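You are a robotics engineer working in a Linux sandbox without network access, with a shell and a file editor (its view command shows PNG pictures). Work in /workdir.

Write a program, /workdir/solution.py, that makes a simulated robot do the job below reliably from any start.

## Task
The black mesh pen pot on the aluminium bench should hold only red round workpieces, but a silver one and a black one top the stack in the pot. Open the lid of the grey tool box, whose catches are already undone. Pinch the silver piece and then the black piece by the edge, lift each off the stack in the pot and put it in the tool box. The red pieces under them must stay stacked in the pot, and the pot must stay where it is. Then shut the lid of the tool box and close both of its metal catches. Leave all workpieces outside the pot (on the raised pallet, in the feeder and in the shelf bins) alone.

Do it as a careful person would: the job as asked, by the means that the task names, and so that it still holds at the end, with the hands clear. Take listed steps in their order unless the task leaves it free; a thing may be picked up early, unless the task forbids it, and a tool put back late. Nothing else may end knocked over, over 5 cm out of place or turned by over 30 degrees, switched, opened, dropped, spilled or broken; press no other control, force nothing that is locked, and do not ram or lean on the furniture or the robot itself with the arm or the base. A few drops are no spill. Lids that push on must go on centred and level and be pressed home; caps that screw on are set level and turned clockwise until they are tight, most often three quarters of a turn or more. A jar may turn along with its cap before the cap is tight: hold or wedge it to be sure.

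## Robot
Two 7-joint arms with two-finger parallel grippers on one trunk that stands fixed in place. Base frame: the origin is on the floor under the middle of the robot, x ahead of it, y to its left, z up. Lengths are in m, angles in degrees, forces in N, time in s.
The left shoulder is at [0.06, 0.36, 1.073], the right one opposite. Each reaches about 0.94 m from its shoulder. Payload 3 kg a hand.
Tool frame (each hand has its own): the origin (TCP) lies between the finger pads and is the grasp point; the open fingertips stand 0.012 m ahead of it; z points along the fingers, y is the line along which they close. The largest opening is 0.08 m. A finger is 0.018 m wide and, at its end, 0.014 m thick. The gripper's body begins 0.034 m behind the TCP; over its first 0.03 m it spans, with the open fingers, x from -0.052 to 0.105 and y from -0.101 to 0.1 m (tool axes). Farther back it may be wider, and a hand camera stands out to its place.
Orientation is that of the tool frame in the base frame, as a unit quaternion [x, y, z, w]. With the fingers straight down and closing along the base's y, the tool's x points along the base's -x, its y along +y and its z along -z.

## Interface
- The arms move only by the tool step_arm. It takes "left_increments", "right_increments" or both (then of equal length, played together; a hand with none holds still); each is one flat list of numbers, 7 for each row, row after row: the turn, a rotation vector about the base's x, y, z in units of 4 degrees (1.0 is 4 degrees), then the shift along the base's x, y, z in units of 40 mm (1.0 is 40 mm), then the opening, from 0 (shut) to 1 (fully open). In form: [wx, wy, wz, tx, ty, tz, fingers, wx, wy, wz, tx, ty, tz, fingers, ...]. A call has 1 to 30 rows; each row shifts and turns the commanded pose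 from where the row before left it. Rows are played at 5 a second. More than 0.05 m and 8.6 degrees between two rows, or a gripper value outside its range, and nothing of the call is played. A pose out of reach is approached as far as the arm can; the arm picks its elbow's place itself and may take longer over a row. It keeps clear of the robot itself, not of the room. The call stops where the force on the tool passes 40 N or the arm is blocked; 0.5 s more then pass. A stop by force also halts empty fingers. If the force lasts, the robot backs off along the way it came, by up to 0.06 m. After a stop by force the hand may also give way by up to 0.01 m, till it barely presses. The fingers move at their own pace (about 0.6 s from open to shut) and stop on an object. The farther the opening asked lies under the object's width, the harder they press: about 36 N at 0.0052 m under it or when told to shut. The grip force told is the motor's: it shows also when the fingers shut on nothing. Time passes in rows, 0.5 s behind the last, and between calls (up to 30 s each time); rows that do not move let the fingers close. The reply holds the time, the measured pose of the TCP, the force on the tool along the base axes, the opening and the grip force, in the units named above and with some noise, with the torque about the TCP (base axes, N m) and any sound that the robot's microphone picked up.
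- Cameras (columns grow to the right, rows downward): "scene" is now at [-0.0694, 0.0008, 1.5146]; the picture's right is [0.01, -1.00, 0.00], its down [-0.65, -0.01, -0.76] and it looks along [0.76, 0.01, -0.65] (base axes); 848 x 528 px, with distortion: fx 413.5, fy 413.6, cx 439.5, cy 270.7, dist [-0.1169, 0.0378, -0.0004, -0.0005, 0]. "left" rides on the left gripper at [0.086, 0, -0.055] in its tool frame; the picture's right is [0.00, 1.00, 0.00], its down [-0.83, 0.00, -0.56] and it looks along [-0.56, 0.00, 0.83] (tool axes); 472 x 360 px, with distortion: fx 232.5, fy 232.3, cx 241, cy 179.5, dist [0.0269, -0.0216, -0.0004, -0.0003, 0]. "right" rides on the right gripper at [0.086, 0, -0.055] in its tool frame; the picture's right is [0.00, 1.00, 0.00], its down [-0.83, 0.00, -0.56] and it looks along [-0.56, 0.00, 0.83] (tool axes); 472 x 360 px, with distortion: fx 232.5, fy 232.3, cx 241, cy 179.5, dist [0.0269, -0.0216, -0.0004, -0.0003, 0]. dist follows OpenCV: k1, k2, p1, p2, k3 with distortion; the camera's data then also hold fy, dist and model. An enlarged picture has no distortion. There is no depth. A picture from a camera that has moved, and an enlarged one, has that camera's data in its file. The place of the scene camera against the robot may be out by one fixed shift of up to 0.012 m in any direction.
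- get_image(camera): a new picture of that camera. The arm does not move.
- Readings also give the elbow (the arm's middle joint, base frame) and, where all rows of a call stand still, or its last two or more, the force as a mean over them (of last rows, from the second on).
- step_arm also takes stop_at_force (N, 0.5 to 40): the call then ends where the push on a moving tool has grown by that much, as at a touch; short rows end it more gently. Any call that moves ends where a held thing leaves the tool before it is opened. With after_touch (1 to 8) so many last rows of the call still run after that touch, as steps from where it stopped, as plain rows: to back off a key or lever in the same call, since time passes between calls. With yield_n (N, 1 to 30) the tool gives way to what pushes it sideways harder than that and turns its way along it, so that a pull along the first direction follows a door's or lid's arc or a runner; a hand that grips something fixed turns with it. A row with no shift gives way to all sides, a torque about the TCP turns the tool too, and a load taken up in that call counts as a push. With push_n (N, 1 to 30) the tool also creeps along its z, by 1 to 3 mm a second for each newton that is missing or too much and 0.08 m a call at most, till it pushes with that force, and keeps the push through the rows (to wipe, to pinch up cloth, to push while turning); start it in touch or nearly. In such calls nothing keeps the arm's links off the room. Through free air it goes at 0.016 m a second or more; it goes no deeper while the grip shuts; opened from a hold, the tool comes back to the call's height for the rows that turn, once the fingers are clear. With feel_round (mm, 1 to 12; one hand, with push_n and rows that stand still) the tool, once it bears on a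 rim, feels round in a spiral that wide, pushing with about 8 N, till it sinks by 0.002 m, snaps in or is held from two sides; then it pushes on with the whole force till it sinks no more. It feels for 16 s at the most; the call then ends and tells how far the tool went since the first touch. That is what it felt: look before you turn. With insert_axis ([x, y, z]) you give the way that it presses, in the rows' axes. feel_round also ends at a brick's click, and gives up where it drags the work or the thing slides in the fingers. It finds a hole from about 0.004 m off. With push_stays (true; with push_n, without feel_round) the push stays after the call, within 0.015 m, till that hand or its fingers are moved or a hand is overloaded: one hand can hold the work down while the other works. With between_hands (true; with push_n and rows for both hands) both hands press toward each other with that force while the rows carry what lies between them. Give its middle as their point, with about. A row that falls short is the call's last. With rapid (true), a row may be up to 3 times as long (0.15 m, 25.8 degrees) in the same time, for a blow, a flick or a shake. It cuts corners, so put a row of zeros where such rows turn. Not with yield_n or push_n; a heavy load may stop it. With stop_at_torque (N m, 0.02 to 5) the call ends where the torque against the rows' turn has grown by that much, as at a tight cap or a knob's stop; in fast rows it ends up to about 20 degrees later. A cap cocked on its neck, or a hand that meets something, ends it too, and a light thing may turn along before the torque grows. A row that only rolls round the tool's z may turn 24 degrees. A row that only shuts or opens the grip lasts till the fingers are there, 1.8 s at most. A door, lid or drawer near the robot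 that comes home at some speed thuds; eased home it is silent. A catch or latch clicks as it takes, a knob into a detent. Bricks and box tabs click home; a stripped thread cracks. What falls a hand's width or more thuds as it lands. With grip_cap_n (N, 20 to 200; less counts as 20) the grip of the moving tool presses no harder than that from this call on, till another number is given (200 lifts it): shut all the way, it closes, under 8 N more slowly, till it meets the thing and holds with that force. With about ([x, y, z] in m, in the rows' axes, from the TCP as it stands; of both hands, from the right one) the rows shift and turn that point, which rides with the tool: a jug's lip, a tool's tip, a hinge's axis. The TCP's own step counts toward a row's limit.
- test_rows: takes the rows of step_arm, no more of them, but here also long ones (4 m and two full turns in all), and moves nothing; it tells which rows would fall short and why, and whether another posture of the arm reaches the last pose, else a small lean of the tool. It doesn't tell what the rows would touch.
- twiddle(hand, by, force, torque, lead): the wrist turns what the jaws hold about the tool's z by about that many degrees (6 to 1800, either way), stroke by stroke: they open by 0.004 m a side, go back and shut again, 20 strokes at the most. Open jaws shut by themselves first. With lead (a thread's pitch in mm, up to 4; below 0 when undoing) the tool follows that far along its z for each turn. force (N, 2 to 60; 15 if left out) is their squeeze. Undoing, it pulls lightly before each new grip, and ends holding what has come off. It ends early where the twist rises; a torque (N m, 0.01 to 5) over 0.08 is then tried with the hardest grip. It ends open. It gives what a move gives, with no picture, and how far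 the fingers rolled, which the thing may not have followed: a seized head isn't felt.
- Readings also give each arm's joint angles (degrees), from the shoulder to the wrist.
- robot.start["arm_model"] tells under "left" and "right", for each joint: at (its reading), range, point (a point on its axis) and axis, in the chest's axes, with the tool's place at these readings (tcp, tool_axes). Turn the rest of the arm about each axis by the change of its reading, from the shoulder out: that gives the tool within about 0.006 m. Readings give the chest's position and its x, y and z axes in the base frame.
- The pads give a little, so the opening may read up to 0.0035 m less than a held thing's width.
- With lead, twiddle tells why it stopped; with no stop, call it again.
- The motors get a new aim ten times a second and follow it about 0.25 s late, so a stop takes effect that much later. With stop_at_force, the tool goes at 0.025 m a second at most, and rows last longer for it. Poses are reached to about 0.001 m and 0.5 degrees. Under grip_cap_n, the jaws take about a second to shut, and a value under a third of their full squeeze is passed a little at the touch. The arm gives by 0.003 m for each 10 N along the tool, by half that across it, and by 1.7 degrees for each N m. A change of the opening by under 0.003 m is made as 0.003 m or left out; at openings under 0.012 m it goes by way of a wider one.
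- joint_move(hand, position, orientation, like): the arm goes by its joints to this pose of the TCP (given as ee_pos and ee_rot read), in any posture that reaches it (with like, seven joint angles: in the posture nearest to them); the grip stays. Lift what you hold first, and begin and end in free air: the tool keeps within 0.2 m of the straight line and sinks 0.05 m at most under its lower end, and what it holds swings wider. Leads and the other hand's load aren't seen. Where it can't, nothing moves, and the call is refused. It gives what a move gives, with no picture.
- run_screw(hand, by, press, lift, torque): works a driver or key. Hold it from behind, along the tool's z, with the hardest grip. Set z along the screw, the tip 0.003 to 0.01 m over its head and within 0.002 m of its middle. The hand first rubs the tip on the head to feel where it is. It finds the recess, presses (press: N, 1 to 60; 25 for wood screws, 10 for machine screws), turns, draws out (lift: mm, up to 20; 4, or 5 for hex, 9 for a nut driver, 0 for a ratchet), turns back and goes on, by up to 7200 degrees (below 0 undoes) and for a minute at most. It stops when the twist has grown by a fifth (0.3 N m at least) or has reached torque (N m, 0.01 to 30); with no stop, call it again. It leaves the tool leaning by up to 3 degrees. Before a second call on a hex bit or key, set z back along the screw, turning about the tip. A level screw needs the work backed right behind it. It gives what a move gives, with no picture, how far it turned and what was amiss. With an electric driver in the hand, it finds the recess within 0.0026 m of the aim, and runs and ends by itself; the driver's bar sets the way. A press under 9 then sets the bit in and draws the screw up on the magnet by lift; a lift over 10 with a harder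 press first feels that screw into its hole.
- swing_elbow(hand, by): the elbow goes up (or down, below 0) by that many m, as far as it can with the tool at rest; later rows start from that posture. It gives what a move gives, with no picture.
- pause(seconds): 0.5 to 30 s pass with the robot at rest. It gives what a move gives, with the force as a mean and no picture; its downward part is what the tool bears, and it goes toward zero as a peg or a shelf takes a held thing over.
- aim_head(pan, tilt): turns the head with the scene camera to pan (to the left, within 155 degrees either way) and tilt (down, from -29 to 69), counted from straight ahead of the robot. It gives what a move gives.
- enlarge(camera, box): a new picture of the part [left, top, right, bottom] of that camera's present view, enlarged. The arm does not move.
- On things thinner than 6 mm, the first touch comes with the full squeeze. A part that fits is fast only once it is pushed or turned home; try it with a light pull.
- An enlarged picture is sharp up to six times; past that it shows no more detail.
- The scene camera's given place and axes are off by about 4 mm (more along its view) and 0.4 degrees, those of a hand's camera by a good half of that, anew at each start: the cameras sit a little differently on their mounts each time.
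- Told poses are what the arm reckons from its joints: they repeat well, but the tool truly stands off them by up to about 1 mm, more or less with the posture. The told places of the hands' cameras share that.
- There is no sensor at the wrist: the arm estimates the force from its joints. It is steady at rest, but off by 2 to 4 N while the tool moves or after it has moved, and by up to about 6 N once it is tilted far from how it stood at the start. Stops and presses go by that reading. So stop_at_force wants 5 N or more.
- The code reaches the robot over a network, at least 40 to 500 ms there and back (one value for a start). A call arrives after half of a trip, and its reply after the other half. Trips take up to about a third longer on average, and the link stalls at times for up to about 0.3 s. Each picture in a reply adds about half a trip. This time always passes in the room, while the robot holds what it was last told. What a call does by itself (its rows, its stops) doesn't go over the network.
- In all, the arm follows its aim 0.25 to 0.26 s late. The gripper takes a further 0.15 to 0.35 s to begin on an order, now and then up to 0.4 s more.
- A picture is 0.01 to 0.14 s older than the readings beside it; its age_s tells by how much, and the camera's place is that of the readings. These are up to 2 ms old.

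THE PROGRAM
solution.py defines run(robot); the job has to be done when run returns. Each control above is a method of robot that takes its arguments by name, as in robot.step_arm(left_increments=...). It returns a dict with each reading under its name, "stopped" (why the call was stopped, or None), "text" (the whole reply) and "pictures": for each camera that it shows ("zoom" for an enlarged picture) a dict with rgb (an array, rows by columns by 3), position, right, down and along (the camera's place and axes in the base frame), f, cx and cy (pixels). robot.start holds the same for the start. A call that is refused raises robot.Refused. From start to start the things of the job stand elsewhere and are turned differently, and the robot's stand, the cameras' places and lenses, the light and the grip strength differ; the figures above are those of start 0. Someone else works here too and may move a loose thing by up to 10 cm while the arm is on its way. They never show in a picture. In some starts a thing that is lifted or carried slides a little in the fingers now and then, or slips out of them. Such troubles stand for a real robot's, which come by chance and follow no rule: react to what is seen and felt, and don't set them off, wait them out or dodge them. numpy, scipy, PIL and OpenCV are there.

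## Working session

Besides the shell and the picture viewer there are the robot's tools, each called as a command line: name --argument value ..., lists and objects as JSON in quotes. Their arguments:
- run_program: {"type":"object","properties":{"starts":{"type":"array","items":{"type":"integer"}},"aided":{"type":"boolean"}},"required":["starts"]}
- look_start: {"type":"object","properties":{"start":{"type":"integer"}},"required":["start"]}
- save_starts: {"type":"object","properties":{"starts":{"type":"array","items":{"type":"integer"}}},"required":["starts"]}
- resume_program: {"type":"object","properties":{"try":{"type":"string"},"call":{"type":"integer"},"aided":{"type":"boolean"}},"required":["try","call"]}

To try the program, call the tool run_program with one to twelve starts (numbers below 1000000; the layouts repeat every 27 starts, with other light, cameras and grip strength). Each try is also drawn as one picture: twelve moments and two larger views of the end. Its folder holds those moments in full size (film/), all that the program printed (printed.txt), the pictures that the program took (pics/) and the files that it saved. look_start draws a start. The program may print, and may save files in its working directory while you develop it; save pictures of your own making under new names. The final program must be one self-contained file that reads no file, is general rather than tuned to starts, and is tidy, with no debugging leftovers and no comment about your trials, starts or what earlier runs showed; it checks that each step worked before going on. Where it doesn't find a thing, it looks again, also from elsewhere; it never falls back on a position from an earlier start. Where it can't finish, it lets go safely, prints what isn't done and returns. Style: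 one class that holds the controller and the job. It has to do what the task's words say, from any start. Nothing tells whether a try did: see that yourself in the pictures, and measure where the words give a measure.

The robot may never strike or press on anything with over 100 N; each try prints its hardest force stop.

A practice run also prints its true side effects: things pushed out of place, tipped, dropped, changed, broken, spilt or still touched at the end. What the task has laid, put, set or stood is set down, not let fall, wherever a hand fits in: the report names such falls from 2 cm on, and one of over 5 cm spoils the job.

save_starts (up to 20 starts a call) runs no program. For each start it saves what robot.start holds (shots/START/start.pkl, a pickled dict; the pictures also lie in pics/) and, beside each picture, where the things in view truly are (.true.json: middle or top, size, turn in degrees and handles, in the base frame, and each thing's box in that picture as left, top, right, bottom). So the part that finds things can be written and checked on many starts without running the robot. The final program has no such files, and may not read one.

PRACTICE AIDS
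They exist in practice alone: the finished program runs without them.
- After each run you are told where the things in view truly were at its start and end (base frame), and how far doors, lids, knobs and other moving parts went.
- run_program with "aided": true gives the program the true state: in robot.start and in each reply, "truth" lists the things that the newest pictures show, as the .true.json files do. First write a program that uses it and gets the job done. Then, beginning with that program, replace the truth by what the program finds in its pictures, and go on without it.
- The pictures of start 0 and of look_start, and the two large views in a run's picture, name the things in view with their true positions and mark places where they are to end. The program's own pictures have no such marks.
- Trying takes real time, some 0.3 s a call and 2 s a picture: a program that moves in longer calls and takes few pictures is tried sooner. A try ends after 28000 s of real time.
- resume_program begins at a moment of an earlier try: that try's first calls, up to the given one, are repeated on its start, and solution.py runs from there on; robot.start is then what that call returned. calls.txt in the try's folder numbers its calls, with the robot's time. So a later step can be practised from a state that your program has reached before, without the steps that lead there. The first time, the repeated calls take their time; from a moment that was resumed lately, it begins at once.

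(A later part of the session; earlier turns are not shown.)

```bash
cd /workdir && cat src/60_move* src/70_look*
```

```text
    # ------------------------------------------------------------------ motion

    def command(self, control, **arguments):
        """Call a control of the robot that gives readings; tell whether it ran to its end."""
        try:
            self.reading = getattr(self.robot, control)(**arguments)
        except self.robot.Refused as refusal:
            raise self.Trouble(f'{control} was refused: {refusal}') from None
        self.clicked |= 'click' in self.reading['text']
        return not self.reading['stopped']

    def follow(self, hand, points, axes, speed=0.1, **options):
        """Lead the tool through poses at a speed (m/s); tell whether it went without a stop."""
        point, tool = self.pose(hand)
        rows = []
        for next_point, next_tool in zip(points, axes):
            shift, spin = next_point - point, np.degrees(turn_between(tool, next_tool))
            count = int(max(length(shift) / (speed * ROW_TIME), length(spin) / ROW_TURN)) + 1
            rows += [[*spin / count / ROW_TURN, *shift / count / ROW_SHIFT, self.opening[hand] / FULL_WIDTH]] * count
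            point, tool = next_point, next_tool
        arrived = all(self.command('step_arm', **{hand + '_increments': chunk.ravel().tolist()}, **options)
                      for chunk in np.array_split(np.array(rows), (len(rows) - 1) // MOST_ROWS + 1))
        self.check_hold(hand)
        return arrived

    def move(self, hand, points, axes, speed=0.1, **options):
        """Lead the tool through poses and make sure that it arrives."""
        if not self.follow(hand, points, axes, speed, **options):
            raise self.Trouble(f'the {hand} hand was stopped: {self.reading["stopped"]}')
        point, tool = self.pose(hand)
        if length(points[-1] - point) > 0.007 or length(turn_between(tool, axes[-1])) > np.radians(4):
            raise self.Trouble(f'the {hand} hand fell short of its aim')

    def settle(self, hand, point, axes):
        """Take out what is left of the error in the tool's place."""
        for _ in range(2):
            if length(point - self.pose(hand)[0]) > 0.0007:
                self.move(hand, [point], [axes])

    def grip(self, hand, opening, **options):
        """Move the fingers, and give the width that they then have."""
        self.opening[hand] = opening
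        self.command('step_arm', **{hand + '_increments': [0.0] * 6 + [opening / FULL_WIDTH]}, **options)
        return self.reading[hand + '_width']

    def swing(self, hand, goal, splits=2):
        """Move the joints evenly to a posture nearby; in shorter steps or by rows, if that is refused."""
        point, axes = self.chain(hand, goal)[:2]
        try:
            arrived = self.command('joint_move', hand=hand, position=point.tolist(), like=goal.tolist(),
                                   orientation=Rotation.from_matrix(axes).as_quat().tolist())
        except self.Trouble:
            between = np.linspace(self.joints(hand), goal, 4)[1:]
            if not splits:
                return self.move(hand, *self.chain(hand, between)[:2])
            for joints in between:
                self.swing(hand, joints, splits - 1)
            return None
        self.check_hold(hand)
        if not arrived:
            raise self.Trouble(f'the {hand} arm was stopped: {self.reading["stopped"]}')
        return None

    def travel(self, hand, goal):
        """Bring an arm to a posture through free air."""
        path = self.find_path(hand, goal)
        for start, end in zip(path, path[1:]):
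            count = int(np.abs((end - start) * [1, 1, 1, 1, 1, 1, 0.5]).max() / 35) + 1
            for joints in np.linspace(start, end, count + 1)[1:]:
                self.way_out[hand] = self.pose(hand)
                self.swing(hand, joints)
        self.way_out[hand] = None

    def park(self, hand):
        if np.abs(self.joints(hand) - self.rest[hand]).max() > 3:
            self.travel(hand, self.rest[hand])

    def check_hold(self, hand):
        """Make sure that the piece is still between the fingers."""
        hold = self.held[hand]
        if hold and (abs(self.reading[hand + '_width'] - hold.width) > 0.006 or 'left the tool' in str(self.reading['stopped'])):
            self.held[hand], self.way_out[hand], self.fell_at = None, None, self.pose(hand)[0]
            raise self.Trouble('the piece is not between the fingers')

    def back_off(self):
        """Let go of all but a held piece, and take the hands back the way they came."""
        for hand in HANDS:
            if self.way_out[hand] is not None:
                if not self.held[hand] and self.reading[hand + '_width'] > self.opening[hand] + 0.003:
                    self.grip(hand, min(self.reading[hand + '_width'] + 0.016, FULL_WIDTH))
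                point, axes = self.way_out[hand]
                self.way_out[hand] = None
                self.follow(hand, [point], [axes], speed=0.06)

    # ------------------------------------------------------------------ finding things

    def look(self, *cameras):
        return [self.read_picture(camera, self.robot.get_image(camera=camera)['pictures'][camera]) for camera in cameras]

    def calibrate(self, shot):
        """Find how a hand's camera sits on its mount, from the fingers in its picture."""
        marks = self.finger_marks(shot)
        shifts = np.array(list(itertools.product(np.linspace(-0.006, 0.006, 13), repeat=3))) * [1, 1, 1.3]
        self.state[CAMERA[shot.camera][:3]] = -shifts[np.argmax(self.scan(shot, marks, shifts @ shot.axes))]
        self.refine(shot, marks, 0.001)

    def fit(self, shots, outline, slack):
        """Fit an outline to pictures; give the share of its marks that then agree with them."""
        for shot in shots:
            self.refine(shot, outline(shot), slack)
        matched, total = self.agreement(shots, outline)
        return matched / (total + 10)

    def best_guess(self, places, guesses, spread, judge, needed):
        """Keep the guess at some entries of the estimate that `judge()` rates best, if it is good enough."""
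        before = self.state, self.spread
        results = [(needed, *before)]
        for guess in guesses:
            self.state, self.spread = before[0].copy(), before[1].copy()
            self.state[places] = guess
            self.loosen(places, spread)
            results.append((judge(), self.state, self.spread))
        rating, self.state, self.spread = max(results, key=lambda result: result[0])
        return rating > needed

    def find_box(self, shots, lids):
        """Find the box with its lid at one of some angles; once it is known, round its last place."""
        def judge():
            share = self.fit(shots, self.box_marks, 0.01)
            matched, total = self.agreement(shots, self.front_marks)
            return share + 0.2 * (matched - 0.55 * total) / (total + 30)

        known, last, last_lid, guesses = self.box_found, self.state[BOX], self.state[LID], []
        for self.state[LID] in lids:
            if known:
                pose = self.search_box(shots[:1], last[:2], 0.13, last[2] + np.arange(-24, 25, 3.0))[0]
                poses = [last, pose] if (np.abs(pose - last) > [0.012, 0.012, 4]).any() else [last]
            else:
                poses = self.search_box(shots[:1], WORK_MIDDLE, WORK_REACH, np.arange(0, 180, 3.0))
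                poses += [pose + [0, 0, 180] for pose in poses]
            guesses += [(*pose, self.state[LID]) for pose in poses]
        self.state[LID], self.box_found = last_lid, True
        spread = [0.006, 0.006, 1.5, 1e-4] if known else [0.02, 0.02, 4, 1e-4]
        found = self.best_guess(BOX + [LID], guesses, spread, judge, 0.5 if known else 0.6)
        self.box_found = known or found
        return found

    def bench_grid(self, reach, cell):
        ticks = np.arange(-reach, reach, cell)
        return np.stack(np.broadcast_arrays(WORK_MIDDLE[0] + ticks[:, None], WORK_MIDDLE[1] + ticks, self.state[BENCH]), -1)

    def find_pot(self, shots):
        """Find the pot where it last was, or else round a column of red pieces."""
        def judge():
            return self.fit(shots, self.pot_marks, 0.007)

        known, last = self.pot_found, self.state[POT]
        grid, guesses = self.bench_grid(WORK_REACH, 0.003), [last] if known else []
        for shot in shots:
            surface = grid + PIECE_RADIUS * unit((shot.eye - grid) * [1, 1, 0])
            places = grid[np.min([self.tint(shot, surface + z * EZ, [0]) for z in (0.04, 0.055, 0.075)], axis=0) > 0.12]
            if len(places):
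                self.state[POT] = np.median(places[:, :2], axis=0)
                scores = self.scan(shot, self.pot_marks(shot), places - self.frame('pot')[1])
                guesses.append(places[np.argmax(scores), :2])
        self.state[POT], self.pot_found = last, True
        found = self.best_guess(POT, guesses, 0.006, judge, 0.45 if known else 0.5)
        self.pot_found = known or found
        return found

    def find_panel(self, shots):
        """Search the bench for the control box's row of a green key, a blue key and a yellow collar."""
        grid, yaws, best = self.bench_grid(WORK_REACH + 0.2, 0.003), np.arange(0, 360, 2.0), 0.08
        collar = STOP_COLLAR + 0.019 * apply(turn(EZ, np.arange(0, 360, 45)), EX)
        for shot in shots:
            green = self.tint(shot, grid + GREEN_KEY, [1])
            places = grid[green > 0.04][:, None]
            if not len(places):
                continue
            blue = self.tint(shot, places + turn(EZ, yaws) @ BLUE_KEY, [2])
            yellow = np.mean([self.tint(shot, places + turn(EZ, yaws) @ point, [0, 1]) for point in collar], axis=0)
            scores = np.cbrt(green[green > 0.04][:, None] * blue * yellow)
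            place, yaw = np.unravel_index(np.argmax(scores), scores.shape)
            if scores[place, yaw] > best:
                best, self.state[PANEL], self.panel_found = scores[place, yaw], (*places[place, 0, :2], yaws[yaw]), True
        return self.panel_found

    def room_for_piece(self, middles):
        """Whether a piece could be at each of some places, for all that is known to stand there."""
        beside_pot = length(middles[:, :2] - self.state[POT]) > POT_RADIUS + 0.008
        balls = np.c_[middles, np.full(len(middles), 0.005)][:, None]
        return (self.gap(balls, ignore=('pot',)) > 0) & (beside_pot | (middles[:, 2] > self.state[BENCH] + 0.06))

    def piece_colours(self, shot, middles):
        """How red and how light pieces are at some places, by the parts of them that face a camera."""
        sight = unit(shot.eye - middles[0])
        spokes = apply(turn(sight, np.arange(0, 360, 15)), unit(np.cross(sight, shot.axes[0])))
        points = middles[:, None] + np.vstack([radius * spokes for radius in (0.004, 0.008, 0.012)])
        levels = self.sample(shot.rgb, self.project(shot, points)[0]).mean(-1)
        return np.median(self.tint(shot, points, [0]), axis=1), np.percentile(levels, 75, axis=1)

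    def spot_piece(self, shots, guesses, reach, needed=0.33, least_level=0):
        """Find a piece that is not red within reach (sideways) of some guesses at its middle and axis."""
        def likeness(shifts):
            return np.mean([self.likeness(shot, self.piece_marks(shot), shifts) for shot in shots], axis=0)

        def flaws(shifts):
            slanted = 0.01 < abs(unit(self.state[PIECE[3:]])[2]) < 0.99
            rough = np.mean([self.scan(shot, self.plain_marks(shot), shifts) for shot in shots], axis=0)
            middles = self.state[PIECE[:3]] + shifts
            red, level = self.piece_colours(shots[0], middles)
            return 0.6 * rough + 0.05 * slanted + ((red > RED_TINT) | (level < least_level) | ~self.room_for_piece(middles))

        def judge():
            return (self.fit(shots, self.piece_marks, 0.004) + likeness(in_place)[0]) / 2 - flaws(in_place)[0]

        before, in_place, results = self.state[PIECE], np.zeros((1, 3)), []
        pixel = length(shots[0].eye - guesses[0][:3]) / shots[0].focal[0]
        ticks = np.linspace(-reach, reach, 2 * int(reach / max(2.5 * pixel, 0.002)) + 1)
        shifts = np.array(list(itertools.product(ticks, ticks, [0])))
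        for self.state[PIECE] in guesses:
            scores = likeness(shifts)
            best = np.argsort(-scores)[:len(scores) // 10 + 1]
            scores = scores[best] - flaws(shifts[best])
            results.append((scores.max(), self.state[PIECE] + np.append(shifts[best[np.argmax(scores)]], [0, 0, 0])))
        self.state[PIECE] = before
        guesses = [guess for _, guess in sorted(results, key=lambda result: -result[0])[:10]]
        return self.best_guess(PIECE, guesses, [0.003, 0.003, 0.002] + [0.06] * 3, judge, needed)

    def stack_piece(self):
        """Middle and axis of the piece that tops the stack."""
        return np.append(self.locate('pot', (self.stack_top() - PIECE_HEIGHT / 2) * EZ), EZ)

    def resting_poses(self, place, levels, tilts=SLANTS):
        """Middles and axes of a piece that rests at a place, at some levels over the bench."""
        poses = []
        for level, tilt in itertools.product(levels, np.radians(tilts)):
            middle = self.state[BENCH] + level + PIECE_HEIGHT / 2 * np.cos(tilt) + PIECE_RADIUS * np.sin(tilt)
            yaws = np.linspace(0, np.pi if tilt > 1.5 else 2 * np.pi, 1 + int(12 * np.sin(tilt)), endpoint=False)
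            poses += [(*place, middle, np.sin(tilt) * np.cos(yaw), np.sin(tilt) * np.sin(yaw), np.cos(tilt)) for yaw in yaws]
        return np.array(poses)

    def in_view(self, shots, points):
        """Which points on the bench are seen in all of some pictures that were taken from one place."""
        seen = np.all([self.project(shot, points)[1] for shot in shots], axis=0)
        blockers = Record(eye=shots[0].eye, robot=np.vstack([shot.robot for shot in shots] + [self.pot_balls()]))
        for part in np.array_split(np.flatnonzero(seen), 10):
            seen[part] = self.unhidden(blockers, points[part])
        return seen

    def changes(self, shots):
        """Points over the bench, how much each differs from before a piece fell, and which of them are seen."""
        grid = self.bench_grid(WORK_REACH, 0.004)
        points = grid[::2, ::2].reshape(-1, 3) + 0.015 * EZ
        total = views = np.zeros(len(points))
        for pair in zip(shots, self.tidy_shots):
            now, before = (self.top_view(shot, shot.shade, grid[..., :2], 0.015)[0] for shot in pair)
            before += cv2.GaussianBlur(now - before, (0, 0), 10)
            around = np.ones((5, 5))
            change = np.maximum(np.maximum(now - cv2.dilate(before, around), cv2.erode(before, around) - now), 0)
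            weight = self.in_view(pair, points) * (2 if pair[0].camera == 'scene' else 1)
            total = total + weight * cv2.GaussianBlur(np.minimum(change, 0.25), (0, 0), 3)[::2, ::2].ravel()
            views = views + weight
        return points, total / (views + 1), (views > 0) & ~self.in_box(points)

    def inspect(self, shots, place, reach, levels, tilts=SLANTS, least_level=0):
        """Search a picture for a piece round a place, and make sure of it from another side."""
        if not (shots and self.spot_piece(shots, self.resting_poses(place[:2], levels, tilts), reach, 0.33, least_level)):
            return False
        shots = self.look_at(self.state[PIECE[:3]], 0.2, shots[0].eye) + shots
        return self.spot_piece(shots, self.resting_poses(self.state[PIECE[:2]], levels), 0.02, 0.38, least_level)

    def find_piece(self, colour):
        """Look for a piece that has fallen: on the pot, where the bench has changed, and in hidden places."""
        top, levels = self.locate('pot', self.stack_top() * EZ), self.stack_top() + np.arange(-0.024, 0.017, 0.008)
        if length(self.fell_at[:2] - top[:2]) < 0.12:
            if self.inspect(self.look_at(top, 0.2), top, 0.035, levels, least_level=SILVER_LEVEL * (colour == 'silver')):
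                return True
        for hand in HANDS:
            self.park(hand)
        points, change, seen = self.changes(self.look('scene', *HANDS))
        chance = np.where(seen, 8 * change - 0.2, 0) - length(points[:, :2] - self.fell_at[:2])
        chance[seen & (change < 0.015) | ~self.room_for_piece(points)] = -np.inf
        for _ in range(10):
            best = np.argmax(chance)
            if chance[best] < -0.45:
                break
            reach, tilts = (0.035, SLANTS) if seen[best] else (0.08, (0, 90))
            shots = self.look_at(points[best], 0.16 + 1.5 * reach)
            if self.inspect(shots, points[best], reach, (0.002, 0.012), tilts):
                return True
            away = length(points - points[best])
            chance[(away < 0.035) | (away < reach) & (self.in_view(shots, points) if shots else True)] = -np.inf
        return False

    def look_at(self, target, distance, away_from=(0, 0, 0)):
        """Bring a free hand's camera over a point, well away from a place; give its picture, if an arm gets there."""
        for plan in self.view_plans(target, distance, np.array(away_from))[:1]:
            self.plan = plan
            self.park(HANDS[plan.hand == 'left'])
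            self.travel(plan.hand, plan.path[0])
            if self.opening[plan.hand] < FULL_WIDTH:
                self.grip(plan.hand, FULL_WIDTH)
            return self.look(plan.hand)
        return []

    def search(self, name, find, shots, last=None):
        """Run `find` on pictures, and on more of them from above till it succeeds."""
        places = [] if last is None else [last]
        places += [np.add(WORK_MIDDLE, (0, side)) for side in (0, 0.25, -0.25)]
        while not find(shots):
            if not places:
                raise self.Trouble(f'{name} was not found')
            shots = self.look_at(np.append(places.pop(0), self.state[BENCH]), 0.62) + shots[:2]

    def survey(self):
        """With both arms out of the way, find the box, the control box and the pot."""
        for hand in HANDS:
            self.park(hand)
        shots = self.look('scene', *HANDS)
        lids = (0, LID_OPEN) if self.box_found else (0,)
        self.search('the tool box', lambda views: self.find_box(views, lids), shots, self.state[BOX[:2]] if self.box_found else None)
        self.search('the pen pot', self.find_pot, shots, self.state[POT] if self.pot_found else None)
        if not self.panel_found:
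            self.find_panel(shots)
        return shots

    def watch_box(self, hand, lids=None):
        """Fit the box from close by; give the pictures."""
        shots = self.look('scene', hand)
        if not self.find_box(shots, lids or [self.state[LID]]):
            raise self.Trouble('the tool box is not as it was')
        return shots

    def watch_piece(self, hand, colour):
        """Fit the piece that is to be picked up from close by."""
        shots = self.look('scene', hand)
        if self.fell_at is None:
            if not self.find_pot(shots):
                raise self.Trouble('the pen pot is not as it was')
            self.state[PIECE] = self.stack_piece()
        if not self.spot_piece(shots[1:], [self.state[PIECE]], 0.02):
            self.stacked, self.fell_at = STACK.index(colour), self.state[PIECE[:3]]
            raise self.Trouble(f'the {colour} piece is not where it was expected')

    def watch_hold(self, hand, shot):
        """See how the piece sits in the fingers, as it may have slid."""
        hold, (point, axes) = self.held[hand], self.pose(hand)
        guesses = [np.append(point + axes @ hold.middle - slid * EZ, axes @ hold.axis) for slid in np.arange(0, 0.021, 0.002)]
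        if self.spot_piece([shot], guesses, 0):
            hold.middle, hold.axis = (self.state[PIECE[:3]] - point) @ axes, unit(self.state[PIECE[3:]]) @ axes

    def looks_shut(self, catch, shots):
        """Whether pictures show a catch flat on the box's wall, and nothing where an open one stands out."""
        shares = []
        for self.state[catch] in (0, CATCH_OPEN):
            matched, total = self.agreement(shots, lambda _: self.catch_marks(catch))
            shares.append(matched / (total + 10))
        return shares[0] > max(0.33, 1.7 * shares[1])
```

```bash
cd /workdir && cat src/50_routes* dev_tail.py drop_tail.py lg.sh; ls runs | tail -30
```

```text
    # ------------------------------------------------------------------ routes of the tool

    def box_route(self, points, axes, opening, touches, cost, lid=None):
        """A route given in the box's frame, in the base frame; the fingers may come near what it `touches`."""
        points = self.locate('body', np.array(points))
        axes = np.broadcast_to(self.frame('body')[0] @ axes, (len(points), 3, 3))
        return Record(points=points, axes=axes, opening=opening, touches=touches, cost=cost, lid=lid)

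    def lid_route(self, end, roll, lean_shut, lean_open, standoff):
        """Pinch the lid's tab by its ends and swing it to an angle; the tab turns between the pads."""
        angles = np.append(np.linspace(self.state[LID], end + np.sign(self.state[LID] - end) * 3, 11), end)
        leans = lean_shut + (lean_open - lean_shut) * angles / LID_OPEN
        swing, axes = turn(EY, angles), turn(EY, -leans) @ DOWN
        points = HINGE + apply(swing, TAB - HINGE) - apply(axes, (-0.006, 0, 0.009))
        tips = points[:, None] + apply(axes[:, None], np.linspace(FINGERTIP * [-1, 0, 1], FINGERTIP * [1, 0, 1], 10))
        tips = (tips - HINGE) @ swing + HINGE
        too_deep = np.where(tips[..., 2] > LID_FOOT, tips[..., 0] + HALF_U + 0.002, 0).max(1)
        points -= np.maximum(too_deep, 0)[:, None] * swing[..., 0]
        points = [points[0] - standoff * axes[0, :, 2], *points, points[-1] - 0.035 * axes[-1, :, 2]]
        keep = [0, *range(len(angles)), -1]
        cost = ((lean_shut - 38) / 25) ** 2 + (max(lean_open + 15, 0) / 25) ** 2 + 0.3 * (roll != 0) + 15 * (0.07 - standoff)
        return self.box_route(points, axes[keep] @ turn(EZ, roll), FULL_WIDTH, ('box',), cost, angles[keep])

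    def catch_route(self, catch, roll, lean, side_lean, finger):
        """Bring a finger (0: both, shut) under a catch's lip and tip the catch up till it snaps over."""
        axes = turn(EX, side_lean) @ turn(EY, -lean) @ DOWN @ turn(EZ, roll)
        corners = FINGERTIP * np.array([(-1, -1, 1), (-1, 1, 1), (1, -1, 1), (1, 1, 1)])
        if finger:
            corners[:, 1] = (corners[:, 1] + finger * (FULL_WIDTH + FINGERTIP[1])) / 2
        corners = apply(axes, corners)
        facing = unit(np.cross(axes[:, 2], EY))
        leading = np.exp((corners @ facing - (corners @ facing).max()) / 0.0007)
        contact = leading @ corners / leading.sum() - 0.010 * axes[:, 2]
        swing = turn(-EY, np.linspace(CATCH_OPEN, 2, 8))
        points = apply(swing, (-CATCH_LIP, 0, CATCH_LENGTH - 0.001)) - contact
        too_deep = ((points[:, None] + corners) @ swing)[..., 0].max(1) + CATCH_FACE
        points -= np.maximum(too_deep, 0)[:, None] * swing[..., 0]
        under = points[0] - 0.011 * unit(facing * np.sign(facing[2]))
        points = [under - 0.085 * axes[:, 2], under - 0.04 * axes[:, 2], under, *points,
                  points[-1] - 0.025 * EX - 0.035 * axes[:, 2]]
        cost = ((lean - 38) / 13) ** 2 + (side_lean / 35) ** 2 + 0.4 * abs(np.sin(np.radians(roll))) + 0.8 * abs(finger)
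        if finger * axes[0, 1] < -0.01:
            cost = np.inf
        return self.box_route(points + self.catch_pivot(catch), axes, abs(finger) * FULL_WIDTH, ('box',), cost)

    def pick_route(self, yaw, lean):
        """Come down on the piece till the fingertips are past its middle, or on the pot's rim."""
        axes = turn(EZ, yaw) @ turn(EY, -lean) @ DOWN
        middle, axis = self.state[PIECE[:3]], unit(self.state[PIECE[3:]])
        in_pot = self.on_pot(middle)
        rest = self.state[BENCH] + (POT_HEIGHT if in_pot else WALL)
        pad = (np.clip(lean / 15, -1, 1) * 0.005, 0, FINGERTIP[2])
        lowest = (axes @ (FINGERTIP * [np.sign(lean), 0, 1]))[2]
        grip = np.append((middle - axes @ pad)[:2], max(middle[2] - 0.008, rest) - lowest)
        points = [grip - back * axes[:, 2] for back in (0.07, 0.03, 0)]
        points += [grip - back * axes[:, 2] + 0.004 * EZ for back in (0, 0.025, 0.07)]
        skew = np.degrees(np.arcsin(min(abs(axes[:, 1] @ axis), 1)))
        hold = Record(middle=(middle - grip) @ axes, axis=axis @ axes, width=2 * PIECE_RADIUS if skew < 45 else PIECE_HEIGHT)
        spare = 0.008 if skew > 45 or abs(axis[2]) > 0.9 else 0
        return Record(points=np.array(points), axes=np.array([axes] * len(points)), opening=hold.width + 0.016,
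                      early=max(middle[2] + spare - grip[2] - lowest, 0.004),
                      touches=('pot', 'bench') if in_pot else ('bench',), lid=None, hold=hold,
                      cost=(lean / 14) ** 2 + (min(skew, 93 - skew) / 6) ** 2, on_rim=in_pot and rest > middle[2] - 0.008)

    def stow_route(self, hold, u, v, yaw, lean, side_lean):
        """Set a piece on the box's floor; `hold` gives its middle and axis in the tool frame."""
        axes = turn(EZ, yaw) @ turn(EY, -lean) @ turn(EX, side_lean) @ DOWN
        tilt = np.arccos(min(abs((axes @ hold.axis)[2]), 1))
        middle = np.array([u, v, WALL + PIECE_HEIGHT / 2 * np.cos(tilt) + PIECE_RADIUS * np.sin(tilt)])
        point = middle - axes @ hold.middle
        point[2] = max(point[2], WALL + np.abs(axes[2]) @ (FINGERTIP + hold.width / 2 * EY))
        points = [point + height * unit(EZ - axes[:, 2]) for height in (0.15, 0.10, 0.06)] + [point + 0.025 * EZ, point]
        cost = (np.degrees(min(tilt, np.pi / 2 - tilt)) / 12) ** 2
        if any(length(self.locate('body', middle)[:2] - place) < 3 * PIECE_RADIUS for place in self.stowed.values()):
            cost = np.inf
        return self.box_route(points, axes, hold.width + 0.016, ('box', 'bench'), cost)

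    def view_route(self, target, distance, away_from, yaw, lean):
        """Hold a hand's camera on a point, at a slant and with nothing in between."""
        axes = turn(EZ, yaw) @ turn(EY, -lean) @ DOWN
        sight = axes @ LENS_AXIS
        eye = target - distance * sight
        cost = ((np.degrees(np.arccos(min(-sight[2], 1))) - 22) / 15) ** 2 + 8 * shortfall(length(unit(away_from - target) + sight), 0.9)
        blockers = self.pot_balls() if self.pot_found and length(target[:2] - self.state[POT]) > POT_RADIUS else MAST_BALLS
        if not self.unhidden(Record(eye=eye, robot=blockers), target[None], False)[0]:
            cost = np.inf
        return Record(points=(eye - axes @ LENS)[None], axes=axes[None], opening=FULL_WIDTH, touches=(), lid=None, cost=cost)

    def lid_plans(self, end):
        choices = list(itertools.product([end], (0, 180), (22, 28, 34, 41, 50), (-50, -35, -20, -5, 8, 18), (0.07, 0.04)))
        return self.choose(self.lid_route, choices)

    def catch_plans(self, catch):
        choices = list(itertools.product([catch], (0, 180, 90, -90, 35, -35, 145, -145), (28, 34, 41, 50),
                                         range(-48, 49, 16), (0, -1, 1)))
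        return self.choose(self.catch_route, choices)

    def view_plans(self, target, distance, away_from):
        choices = list(itertools.product([target], [distance], [away_from], range(0, 360, 20), range(-40, 21, 10)))
        return self.choose(self.view_route, choices, [hand for hand in HANDS if not self.held[hand]])

    def stow_plans(self, hand, hold):
        choices = list(itertools.product([hold], (-0.055, -0.04, -0.025, -0.01, 0.01, 0.025, 0.04), (-0.075, -0.03, 0.03, 0.075),
                                         (0, 180), range(-24, 25, 8), (0, -14, 14)))
        return self.choose(self.stow_route, choices, [hand])

    def pick_plans(self):
        """Ways to pick the piece up, ranked together with the best way to stow it afterwards."""
        axis = self.state[PIECE[3:]]
        yaws = np.degrees(np.arctan2(axis[1], axis[0])) + np.arange(0, 360, 10)
        ranked, stows = [], {}
        for plan in self.choose(self.pick_route, list(itertools.product(yaws, range(-56, 57, 8)))):
            if ranked and plan.cost > ranked[0].cost - 1:
                continue
            hold = self.pick_route(*plan.choice).hold
            kind = (plan.hand, *np.rint(8 * hold.axis))
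            if kind not in stows:
                stows[kind] = self.stow_plans(plan.hand, hold)
            if stows[kind]:
                plan.cost += min(self.effort(stow, plan.path[-1]) for stow in stows[kind])
                ranked = sorted(ranked + [plan], key=lambda known: self.effort(known, self.joints(known.hand)))
        return ranked



import pickle, time, traceback
LOG = open('log.txt', 'w'); say = print
def print(*a): say(*a, file=LOG, flush=True)
def log(*a): say(*a, file=LOG, flush=True)
def print(*a): say(*a); log('>>>', *a)
HOOK = {}


class Tap:
    """Development only: records every call and reply."""
    def __init__(s, robot):
        s.r, s.start, s.Refused, s.truth, s.n, s.pieces = robot, robot.start, robot.Refused, {}, 0, []
        s.note(robot.start)
    def note(s, reply):
        T = reply.get('truth')
        if T is not None:
            T = T['things'] if isinstance(T, dict) else T
            s.pieces = [t for t in T if t['name'] == 'round workpiece']
            s.truth.update({t['name']: t for t in T})
    def __getattr__(s, name):
        def call(**k):
            s.n += 1
            try:
                reply = getattr(s.r, name)(**k)
            except s.Refused as e:
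                log('   REFUSED', s.n, name, str(e)[:100]); raise
            s.note(reply); s.last = reply
            odd = [l for l in reply['text'].split('\n') if l and not l.startswith(('time_s', 'left_', 'right_', 'chest', 'head pan', 'left joints', 'right joints'))] if name in ('step_arm', 'joint_move', 'pause') else []
            if odd: log('   #%d %s t=%.1f' % (s.n, name, reply['time_s']), ' / '.join(odd)[:130])
            return reply
        return call


class Dev(Job):
    def true_box(s):
        T = s.robot.truth
        if 'tool box lid' not in T: return None
        lid = T['tool box lid']; a = np.array(lid['axis'], float); piv = np.array(lid['pivot'])
        yaw = np.degrees(np.arctan2(-a[0], a[1]))
        if 'tool box' in T:
            yaw = (yaw + (T['tool box']['yaw'] - yaw + 45) % 90 - 45 + yaw) / 2
        u = turn(EZ, yaw)[:2, 0]; c = piv[:2] - 0.104 * u
        if 'tool box' in T: c = (c + np.array(T['tool box']['centre'][:2]) + 0.002 * u) / 2
        return np.array([*c, yaw])
    def best_guess(s, places, guesses, spread, judge, needed):
        ratings = []
        def noted():
            ratings.append(judge()); return ratings[-1]
        ok = super().best_guess(places, guesses, spread, noted, needed)
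        T = s.robot.truth; kind = {0: 'box', POT[0]: 'pot', PIECE[0]: 'piece'}.get(places[0], 'catch')
        line = '%s #%d t=%.0f %s %s' % (kind, s.robot.n, s.reading['time_s'], 'ok' if ok else 'FAIL', np.round(sorted(ratings)[::-1][:3], 2).tolist())
        if kind == 'box':
            tb = s.true_box() if s.aided else None
            if tb is None: line += ' %s lid %.0f' % (np.round(s.state[BOX], 3), s.state[LID])
            else:
                e = np.append(s.state[BOX[:2]] - tb[:2], 0) @ turn(EZ, tb[2])
                line += ' err %s %.1f lid %.0f/%s catches %s' % (np.round(e[:2] * 1e3, 1), (s.state[2] - tb[2] + 180) % 360 - 180, s.state[LID], T['tool box lid'].get('now'), [T.get('tool box %s catch' % h, {}).get('now') for h in HANDS])
        elif kind in ('pot', 'piece'):
            p = s.state[PIECE[:3]] if kind == 'piece' else s.stack_piece()[:3]
            line += ' at %s' % np.round(p, 3)
            if kind == 'piece': line += ' tilt %.0f' % np.degrees(np.arccos(abs(unit(s.state[PIECE[3:]])[2])))
            if s.robot.pieces:
                t = min(s.robot.pieces, key=lambda t: length(p - t['centre'])); line += ' err %s true tilt %s' % (np.round((p - t['centre']) * 1e3, 1), t.get('tilt'))
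        else: line += ' %s' % s.state[places]
        log(line); return ok
    def watch_hold(s, hand, shot):
        before = s.held[hand].middle; r = super().watch_hold(hand, shot)
        log('  HOLD', np.round(s.held[hand].middle * 1e3, 1), 'slid %.1f' % (1e3 * (s.held[hand].middle - before)[2])); return r
    def inspect(s, shots, place, *a, **k):
        log(' inspect', np.round(place, 3), a[0], len(shots)); return super().inspect(shots, place, *a, **k)
    def look(s, *cameras):
        shots = []
        for c in cameras:
            r = s.robot.get_image(camera=c)
            caller = [f.name for f in traceback.extract_stack()[-4:-1]]
            s.looks.append(dict(camera=c, n=s.robot.n, tag=caller, picture=r['pictures'][c], truth=r.get('truth'),
                                attrs=pickle.loads(pickle.dumps({k: getattr(s, k) for k in ('state', 'spread', 'stacked', 'held', 'stowed', 'box_found', 'pot_found', 'panel_found', 'fell_at', 'opening')})),
                                reading={k: v for k, v in s.reading.items() if k not in ('pictures', 'truth', 'text')}))
            shots.append(s.read_picture(c, r['pictures'][c]))
        return shots
    def approach(s, find_plans, route, *a):
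        def noted():
            plans = find_plans()
            if plans:
                p = plans[0]; log('PLAN', route.__name__, p.hand, 'cost %.1f' % p.cost, [round(float(c), 3) for c in p.choice if np.isscalar(c)], np.round(p.info).astype(int).tolist() if hasattr(p, 'info') else '')
            return plans
        return super().approach(noted, route, *a)
    def grip(s, hand, opening, **k):
        w = super().grip(hand, opening, **k)
        if opening == 0: log('  grip #%d' % s.robot.n, w, s.reading[hand + '_grasp_force'], 'at', s.reading[hand + '_ee_pos'])
        return w
    def follow(s, hand, points, axes, *a, **k):
        r = super().follow(hand, points, axes, *a, **k); p, R = s.pose(hand)
        e, t = (p - points[-1]) * 1e3, np.degrees(turn_between(axes[-1], R))
        if length(e) > 1.5 or length(t) > 1: log('   follow #%d' % s.robot.n, traceback.extract_stack()[-2].name, traceback.extract_stack()[-3].name, 'off', np.round(e, 1), np.round(t, 1), 'F', s.reading[hand + '_force'], 'z %.4f' % p[2])
        return r
    def travel(s, hand, goal):
        super().travel(hand, goal); d = np.abs(s.joints(hand) - goal).max()
        if d > 3: log('  travel posture off by %.1f' % d, np.round(s.joints(hand) - goal))


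def run(robot):
    job = Dev(Tap(robot)); job.looks = []; job.aided = 'truth' in robot.start
    start = dict(robot.start)
    try:
        job.work()
    except BaseException:
        print(traceback.format_exc()[-700:])
    log('END t=%.0f calls %d cpu %.0f' % (job.reading['time_s'], job.robot.n, time.process_time()))
    pickle.dump(dict(start=start, looks=job.looks), open('looks.pkl', 'wb'))


_swing, _take, _move = Dev.swing, Dev.take_piece, Dev.move
def drop(s, hand):
    log('DROP at', np.round(s.pose(hand)[0], 3)); s.drop_in = None
    s.grip(hand, 0.047); s.command('pause', seconds=2); s.check_hold(hand)
def take_piece(s, colour):
    if not hasattr(s, 'rng'): s.rng = np.random.default_rng(int(abs(s.state[0]) * 1e6)); s.drops = {'silver': 1, 'black': 1}
    s.drop_in = None
    _take(s, colour)
    if s.drops[colour]:
        s.drops[colour] -= 1; s.drop_in = s.rng.choice([s.rng.uniform(0, 0.06), s.rng.uniform(0, 0.15), s.rng.uniform(0, 0.35)])
def swing(s, hand, goal, *a):
    if s.held[hand] and s.drop_in is not None:
        q = s.joints(hand); d = length(s.chain(hand, goal)[0] - s.pose(hand)[0])
        if s.drop_in < d:
            _swing(s, hand, q + s.drop_in / d * (goal - q)); drop(s, hand)
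        s.drop_in -= d
    return _swing(s, hand, goal, *a)
Dev.swing, Dev.take_piece = swing, take_piece
#!/bin/bash
# compact log view: lg.sh run [head count]
echo "== $1"; sed -e 's/ catches \[.*//; s/true tilt/tt/; s/  */ /g; s/While trying to put the//; s/the force on the tool changed.*/force/; s/; the commanded pose.*//; s/ t=[0-9.]*//' runs/$1/log.txt | awk '/DROP|left the tool/{f=1} f' | grep -v 'follow #\|travel post\|^box.* ok\|^pot.* ok' | cut -c1-130 | head -${2:-50}
017_start6
018_start5
018_start6
018_start7
019_start100
019_start101
019_start102
019_start103
019_start104
019_start105
019_start106
019_start107
019_start108
019_start109
019_start110
019_start111
020_start106
020_start108
021_start0
021_start1
021_start14
021_start19
021_start4
021_start9
022_start10
022_start12
022_start19
022_start3
022_start5
022_start7
```

```bash
cd /workdir && ./lg.sh 022_start19 70; ./lg.sh 022_start3 60
```

```text
== 022_start19
DROP at [0.521 0.194 1.111]
 #49 step_arm heard: thud
>>>  silver piece in the box: the piece is not between the fingers.
 inspect [0.529 0.257 0.885] 0.035 1
piece #59 ok [0.37, 0.36, 0.35] at [0.527 0.283 0.888] tilt 0 err [-3.3 23.1 13.7] tt 0
piece #62 FAIL [0.31, 0.3, 0.27] at [0.527 0.283 0.888] tilt 0 err [-3.3 23.1 13.7] tt 0
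 inspect [0.55 0.214 0.794] 0.08 1
piece #70 ok [0.54, 0.51, 0.45] at [0.485 0.225 0.811] tilt 90 err [-44.8 -35.5 4. ] tt 0
piece #73 FAIL [0.27, 0.24, 0.23] at [0.485 0.225 0.811] tilt 90 err [-44.8 -35.5 4. ] tt 0
 inspect [0.774 0.294 0.794] 0.035 1
piece #76 ok [0.42, 0.4, 0.38] at [0.805 0.322 0.801] tilt 90 err [-2.7 0.2 1.3] tt 90
piece #79 ok [0.39, 0.37, 0.34] at [0.803 0.319 0.801] tilt 90 err [-5. -2.8 1.3] tt 90
PLAN pick_route left cost 4.1 [304.214, 0.0] [59, 113, 194, 38]
piece #83 ok [0.53] at [0.806 0.322 0.801] tilt 90 err [-1.6 0.4 1.2] tt 90
piece #87 ok [0.45] at [0.807 0.324 0.801] tilt 89 err [-0.8 2.1 1.3] tt 90
 grip #90 0.0391 28.1 at [0.8071, 0.3245, 0.8046]
piece #92 ok [0.59, 0.46, 0.18] at [0.808 0.321 0.875] tilt 90 err [-1.4 1.3 0.6] tt 90
 HOLD [-2.7 -0.6 4.6] slid 0.6
PLAN stow_route left cost 3.3 [-0.04, 0.075, 180.0, 8.0, 0.0] [13, 17, 80, 53]
piece #100 ok [0.66, 0.64, 0.51] at [ 0.454 -0.204 0.953] tilt 81 err [-0.1 -0.4 -0.3] tt 98
 HOLD [-3.9 -0.3 5.3] slid 0.7
 #101 step_arm heard: thud / stopped in row 3 (left hand): the held thing left the tool
>>>  silver piece in the box: the piece is not between the fingers.
 inspect [ 0.454 -0.202 0.794] 0.08 1
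piece #116 ok [0.62, 0.6, 0.38] at [ 0.481 -0.224 0.801] tilt 90 err [-0.5 0.1 -3. ] tt 90
piece #121 ok [0.72, 0.57, 0.41] at [ 0.481 -0.225 0.802] tilt 90 err [-0.3 -0.8 -2.1] tt 90
PLAN pick_route right cost 2.3 [320.0, 0.0] [38, 44, 159, 21]
piece #128 ok [0.76] at [0.53 0.26 0.873] tilt 1 err [ 0. 0.3 -0.9] tt 0
piece #132 ok [0.7] at [0.53 0.26 0.873] tilt 1 err [ 0. -0.3 -1.2] tt 0
 #134 step_arm stopped in row 8 (right hand): force
 grip #136 0.0391 28.5 at [0.5302, 0.2591, 0.8899]
piece #138 ok [0.76, 0.76, 0.72] at [0.531 0.259 0.944] tilt 1 err [ 1.1 -1.1 -2.9] tt 0
 HOLD [-1.3 0.4 18.4] slid 2.4
PLAN stow_route right cost 1.8 [-0.025, -0.075, 180.0, 0.0, 0.0] [8, 51, 189, 23]
DROP at [0.543 0.235 1.008]
 #140 step_arm heard: thud
>>>  black piece in the box: the piece is not between the fingers.
 inspect [0.529 0.258 0.862] 0.035 1
piece #153 ok [0.63, 0.6, 0.58] at [0.527 0.264 0.874] tilt 89 err [-1.7 -4.5 -9.2] tt 90
piece #156 ok [0.54, 0.47, 0.43] at [0.528 0.268 0.882] tilt 90 err [-0.9 -0.4 -0.9] tt 90
PLAN pick_route right cost 3.1 [393.347, 8.0] [44, 52, 107, 33]
piece #166 ok [0.59] at [0.528 0.27 0.882] tilt 90 err [-0.9 1.7 -0.9] tt 90
piece #170 ok [0.53] at [0.528 0.27 0.882] tilt 90 err [-1.3 1.9 -1.2] tt 90
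 grip #173 0.0094 27.8 at [0.5283, 0.2714, 0.8904]
>>>  black piece in the box: the piece is not between the fingers.
 inspect [0.537 0.247 0.862] 0.035 1
piece #184 ok [0.47, 0.47, 0.41] at [0.553 0.239 0.876] tilt 72 err [ 21.1 -15.7 24.3] tt 0
piece #188 FAIL [0.34, 0.34, 0.33] at [0.553 0.239 0.876] tilt 72 err [ 21.1 -15.7 24.3] tt 0
 inspect [0.566 0.206 0.794] 0.035 1
piece #197 FAIL [0.3, 0.26, 0.25] at [0.553 0.239 0.876] tilt 72 err [ 21.1 -15.7 24.3] tt 0
 inspect [0.526 0.198 0.794] 0.035 1
piece #200 ok [0.39, 0.37, 0.32] at [0.491 0.233 0.813] tilt 54 err [-46.9 -17.5 6.4] tt 0
piece #203 FAIL [0.34, 0.32, 0.31] at [0.491 0.233 0.813] tilt 54 err [-46.9 -17.5 6.4] tt 0
 inspect [0.574 0.278 0.794] 0.08 1
piece #205 ok [0.43, 0.42, 0.42] at [0.513 0.205 0.81 ] tilt 90 err [-25.3 -44.6 3.1] tt 0
piece #208 FAIL [0.25, 0.25, 0.23] at [0.513 0.205 0.81 ] tilt 90 err [-25.3 -44.6 3.1] tt 0
 inspect [0.59 0.246 0.794] 0.08 1
piece #210 ok [0.41, 0.39, 0.38] at [0.562 0.291 0.81 ] tilt 90 err [24.4 40.9 3.3] tt 0
piece #213 FAIL [0.24, 0.24, 0.24] at [0.562 0.291 0.81 ] tilt 90 err [24.4 40.9 3.3] tt 0
 inspect [0.51 0.326 0.794] 0.035 1
piece #216 FAIL [0.24, 0.2, 0.19] at [0.562 0.291 0.81 ] tilt 90 err [24.4 40.9 3.3] tt 0
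 inspect [0.478 0.31 0.794] 0.035 1
piece #218 FAIL [0.24, 0.21, 0.21] at [0.562 0.291 0.81 ] tilt 90 err [24.4 40.9 3.3] tt 0
 inspect [0.67 0.238 0.794] 0.035 1
piece #221 FAIL [0.24, 0.24, 0.24] at [0.562 0.291 0.81 ] tilt 90 err [24.4 40.9 3.3] tt 0
 inspect [0.542 0.166 0.794] 0.035 1
piece #224 FAIL [0.3, 0.29, 0.28] at [0.562 0.291 0.81 ] tilt 90 err [24.4 40.9 3.3] tt 0
 inspect [0.582 0.166 0.794] 0.035 1
piece #229 FAIL [0.2, 0.17, 0.17] at [0.562 0.291 0.81 ] tilt 90 err [24.4 40.9 3.3] tt 0
 inspect [0.902 0.198 0.794] 0.035 1
== 022_start3
DROP at [0.806 0.008 1. ]
 #47 step_arm heard: thud
 #48 pause heard: thud
>>>  silver piece in the box: the piece is not between the fingers.
 inspect [0.879 0.056 0.885] 0.035 1
piece #59 ok [0.41, 0.39, 0.38] at [0.844 0.028 0.913] tilt 90 err [-32.7 -28.8 38.6] tt 0
piece #62 FAIL [0.24, 0.24, 0.22] at [0.844 0.028 0.913] tilt 90 err [-32.7 -28.8 38.6] tt 0
 inspect [0.806 0.014 0.794] 0.08 1
piece #72 ok [0.37, 0.35, 0.35] at [ 0.83 -0.054 0.801] tilt 90 err [ -46.9 -110.8 -5.8] tt 0
piece #80 FAIL [0.26, 0.26, 0.24] at [ 0.83 -0.054 0.801] tilt 90 err [ -46.9 -110.8 -5.8] tt 0
 inspect [ 0.79 -0.018 0.794] 0.08 1
piece #82 ok [0.39, 0.36, 0.29] at [ 0.855 -0.037 0.811] tilt 89 err [-22.4 -93.5 4.1] tt 0
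piece #87 FAIL [0.26, 0.19, 0.19] at [ 0.855 -0.037 0.811] tilt 89 err [-22.4 -93.5 4.1] tt 0
 inspect [0.75 0.054 0.794] 0.08 1
piece #95 ok [0.44, 0.42, 0.36] at [0.752 0.126 0.801] tilt 90 err [-124.6 68.5 -5.9] tt 0
piece #99 FAIL [0.23, 0.19, 0.16] at [0.752 0.126 0.801] tilt 90 err [-124.6 68.5 -5.9] tt 0
 inspect [0.878 0.006 0.794] 0.08 1
piece #102 ok [0.41, 0.41, 0.4] at [ 0.81 -0.012 0.811] tilt 90 err [-66.9 -69. 4. ] tt 0
piece #105 FAIL [0.28, 0.24, 0.21] at [ 0.81 -0.012 0.811] tilt 90 err [-66.9 -69. 4. ] tt 0
 inspect [ 0.846 -0.074 0.794] 0.08 1
piece #110 ok [0.4, 0.39, 0.36] at [ 0.827 -0.031 0.811] tilt 90 err [-50.3 -88.5 4.1] tt 0
piece #115 FAIL [0.24, 0.24, 0.24] at [ 0.827 -0.031 0.811] tilt 90 err [-50.3 -88.5 4.1] tt 0
 inspect [ 0.71 -0.018 0.794] 0.08 1
piece #118 FAIL [0.29, 0.27, 0.25] at [ 0.827 -0.031 0.811] tilt 90 err [-50.3 -88.5 4.1] tt 0
 inspect [ 0.75 -0.09 0.794] 0.08 1
piece #120 FAIL [0.3, 0.29, 0.28] at [ 0.827 -0.031 0.811] tilt 90 err [-50.3 -88.5 4.1] tt 0
 inspect [0.918 0.014 0.794] 0.08 1
piece #125 ok [0.41, 0.34, 0.33] at [0.848 0.095 0.801] tilt 90 err [-29.2 37.5 -6. ] tt 0
piece #130 FAIL [0.34, 0.25, 0.22] at [0.848 0.095 0.801] tilt 90 err [-29.2 37.5 -6. ] tt 0
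 inspect [ 0.814 -0.106 0.794] 0.08 0
 inspect [ 0.894 -0.082 0.794] 0.08 1
piece #133 ok [0.41, 0.37, 0.17] at [ 0.974 -0.01 0.811] tilt 89 err [ 96.6 -67.2 4.2] tt 0
piece #133 ok [0.45, 0.39, 0.35] at [ 0.973 -0.01 0.811] tilt 90 err [ 96.4 -66.9 4.2] tt 0
>>>  silver piece in the box: no arm can do this here.
 inspect [0.88 0.056 0.884] 0.035 1
piece #144 ok [0.39, 0.39, 0.38] at [0.85 0.023 0.912] tilt 90 err [-26.7 -33.7 38.4] tt 0
piece #147 FAIL [0.31, 0.3, 0.27] at [0.85 0.023 0.912] tilt 90 err [-26.7 -33.7 38.4] tt 0
 inspect [0.806 0.014 0.794] 0.08 1
piece #157 ok [0.37, 0.36, 0.33] at [0.833 0.018 0.811] tilt 90 err [-44.5 -38.7 -18.2] tt 0
piece #161 FAIL [0.24, 0.24, 0.23] at [0.833 0.018 0.811] tilt 90 err [-44.5 -38.7 3.8] tt 0
 inspect [ 0.79 -0.018 0.794] 0.08 1
piece #164 ok [0.41, 0.41, 0.36] at [0.744 0.056 0.811] tilt 89 err [-132.7 -0.8 3.9] tt 0
piece #167 FAIL [0.24, 0.24, 0.22] at [0.744 0.056 0.811] tilt 89 err [-132.7 -0.8 3.9] tt 0
 inspect [0.766 0.022 0.794] 0.08 1
piece #169 FAIL [0.25, 0.22, 0.22] at [0.744 0.056 0.811] tilt 89 err [-132.7 -0.8 3.9] tt 0
 inspect [ 0.83 -0.034 0.794] 0.08 1
piece #177 FAIL [0.15, 0.14, 0.13] at [0.744 0.056 0.811] tilt 89 err [-132.7 -0.8 3.9] tt 0
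 inspect [0.87 0.006 0.794] 0.08 1
piece #181 ok [0.43, 0.35, 0.35] at [ 0.805 -0.006 0.801] tilt 86 err [-71.8 -63.3 -6.1] tt 0
piece #185 FAIL [0.21, 0.19, 0.17] at [ 0.805 -0.006 0.801] tilt 86 err [-71.8 -63.3 -6.1] tt 0
 inspect [ 0.854 -0.066 0.794] 0.08 1
piece #189 FAIL [0.3, 0.24, 0.22] at [ 0.805 -0.006 0.801] tilt 86 err [-71.8 -63.3 -6.1] tt 0
 inspect [0.91 0.006 0.794] 0.08 1
piece #191 ok [0.34, 0.33, 0.33] at [ 0.832 -0.048 0.801] tilt 90 err [ -44.8 -105. -6.1] tt 0
piece #198 FAIL [0.26, 0.24, 0.23] at [ 0.832 -0.048 0.801] tilt 90 err [ -44.8 -105. -6.1] tt 0
 inspect [ 0.71 -0.042 0.794] 0.08 1
piece #202 FAIL [0.25, 0.2, 0.19] at [ 0.832 -0.048 0.801] tilt 90 err [ -44.8 -105. -6.1] tt 0
 inspect [ 0.83 -0.098 0.794] 0.08 0
 inspect [0.718 0.086 0.794] 0.08 1
piece #204 ok [0.46, 0.44, 0.43] at [0.727 0.133 0.811] tilt 88 err [-150. 76.3 4.1] tt 0
```

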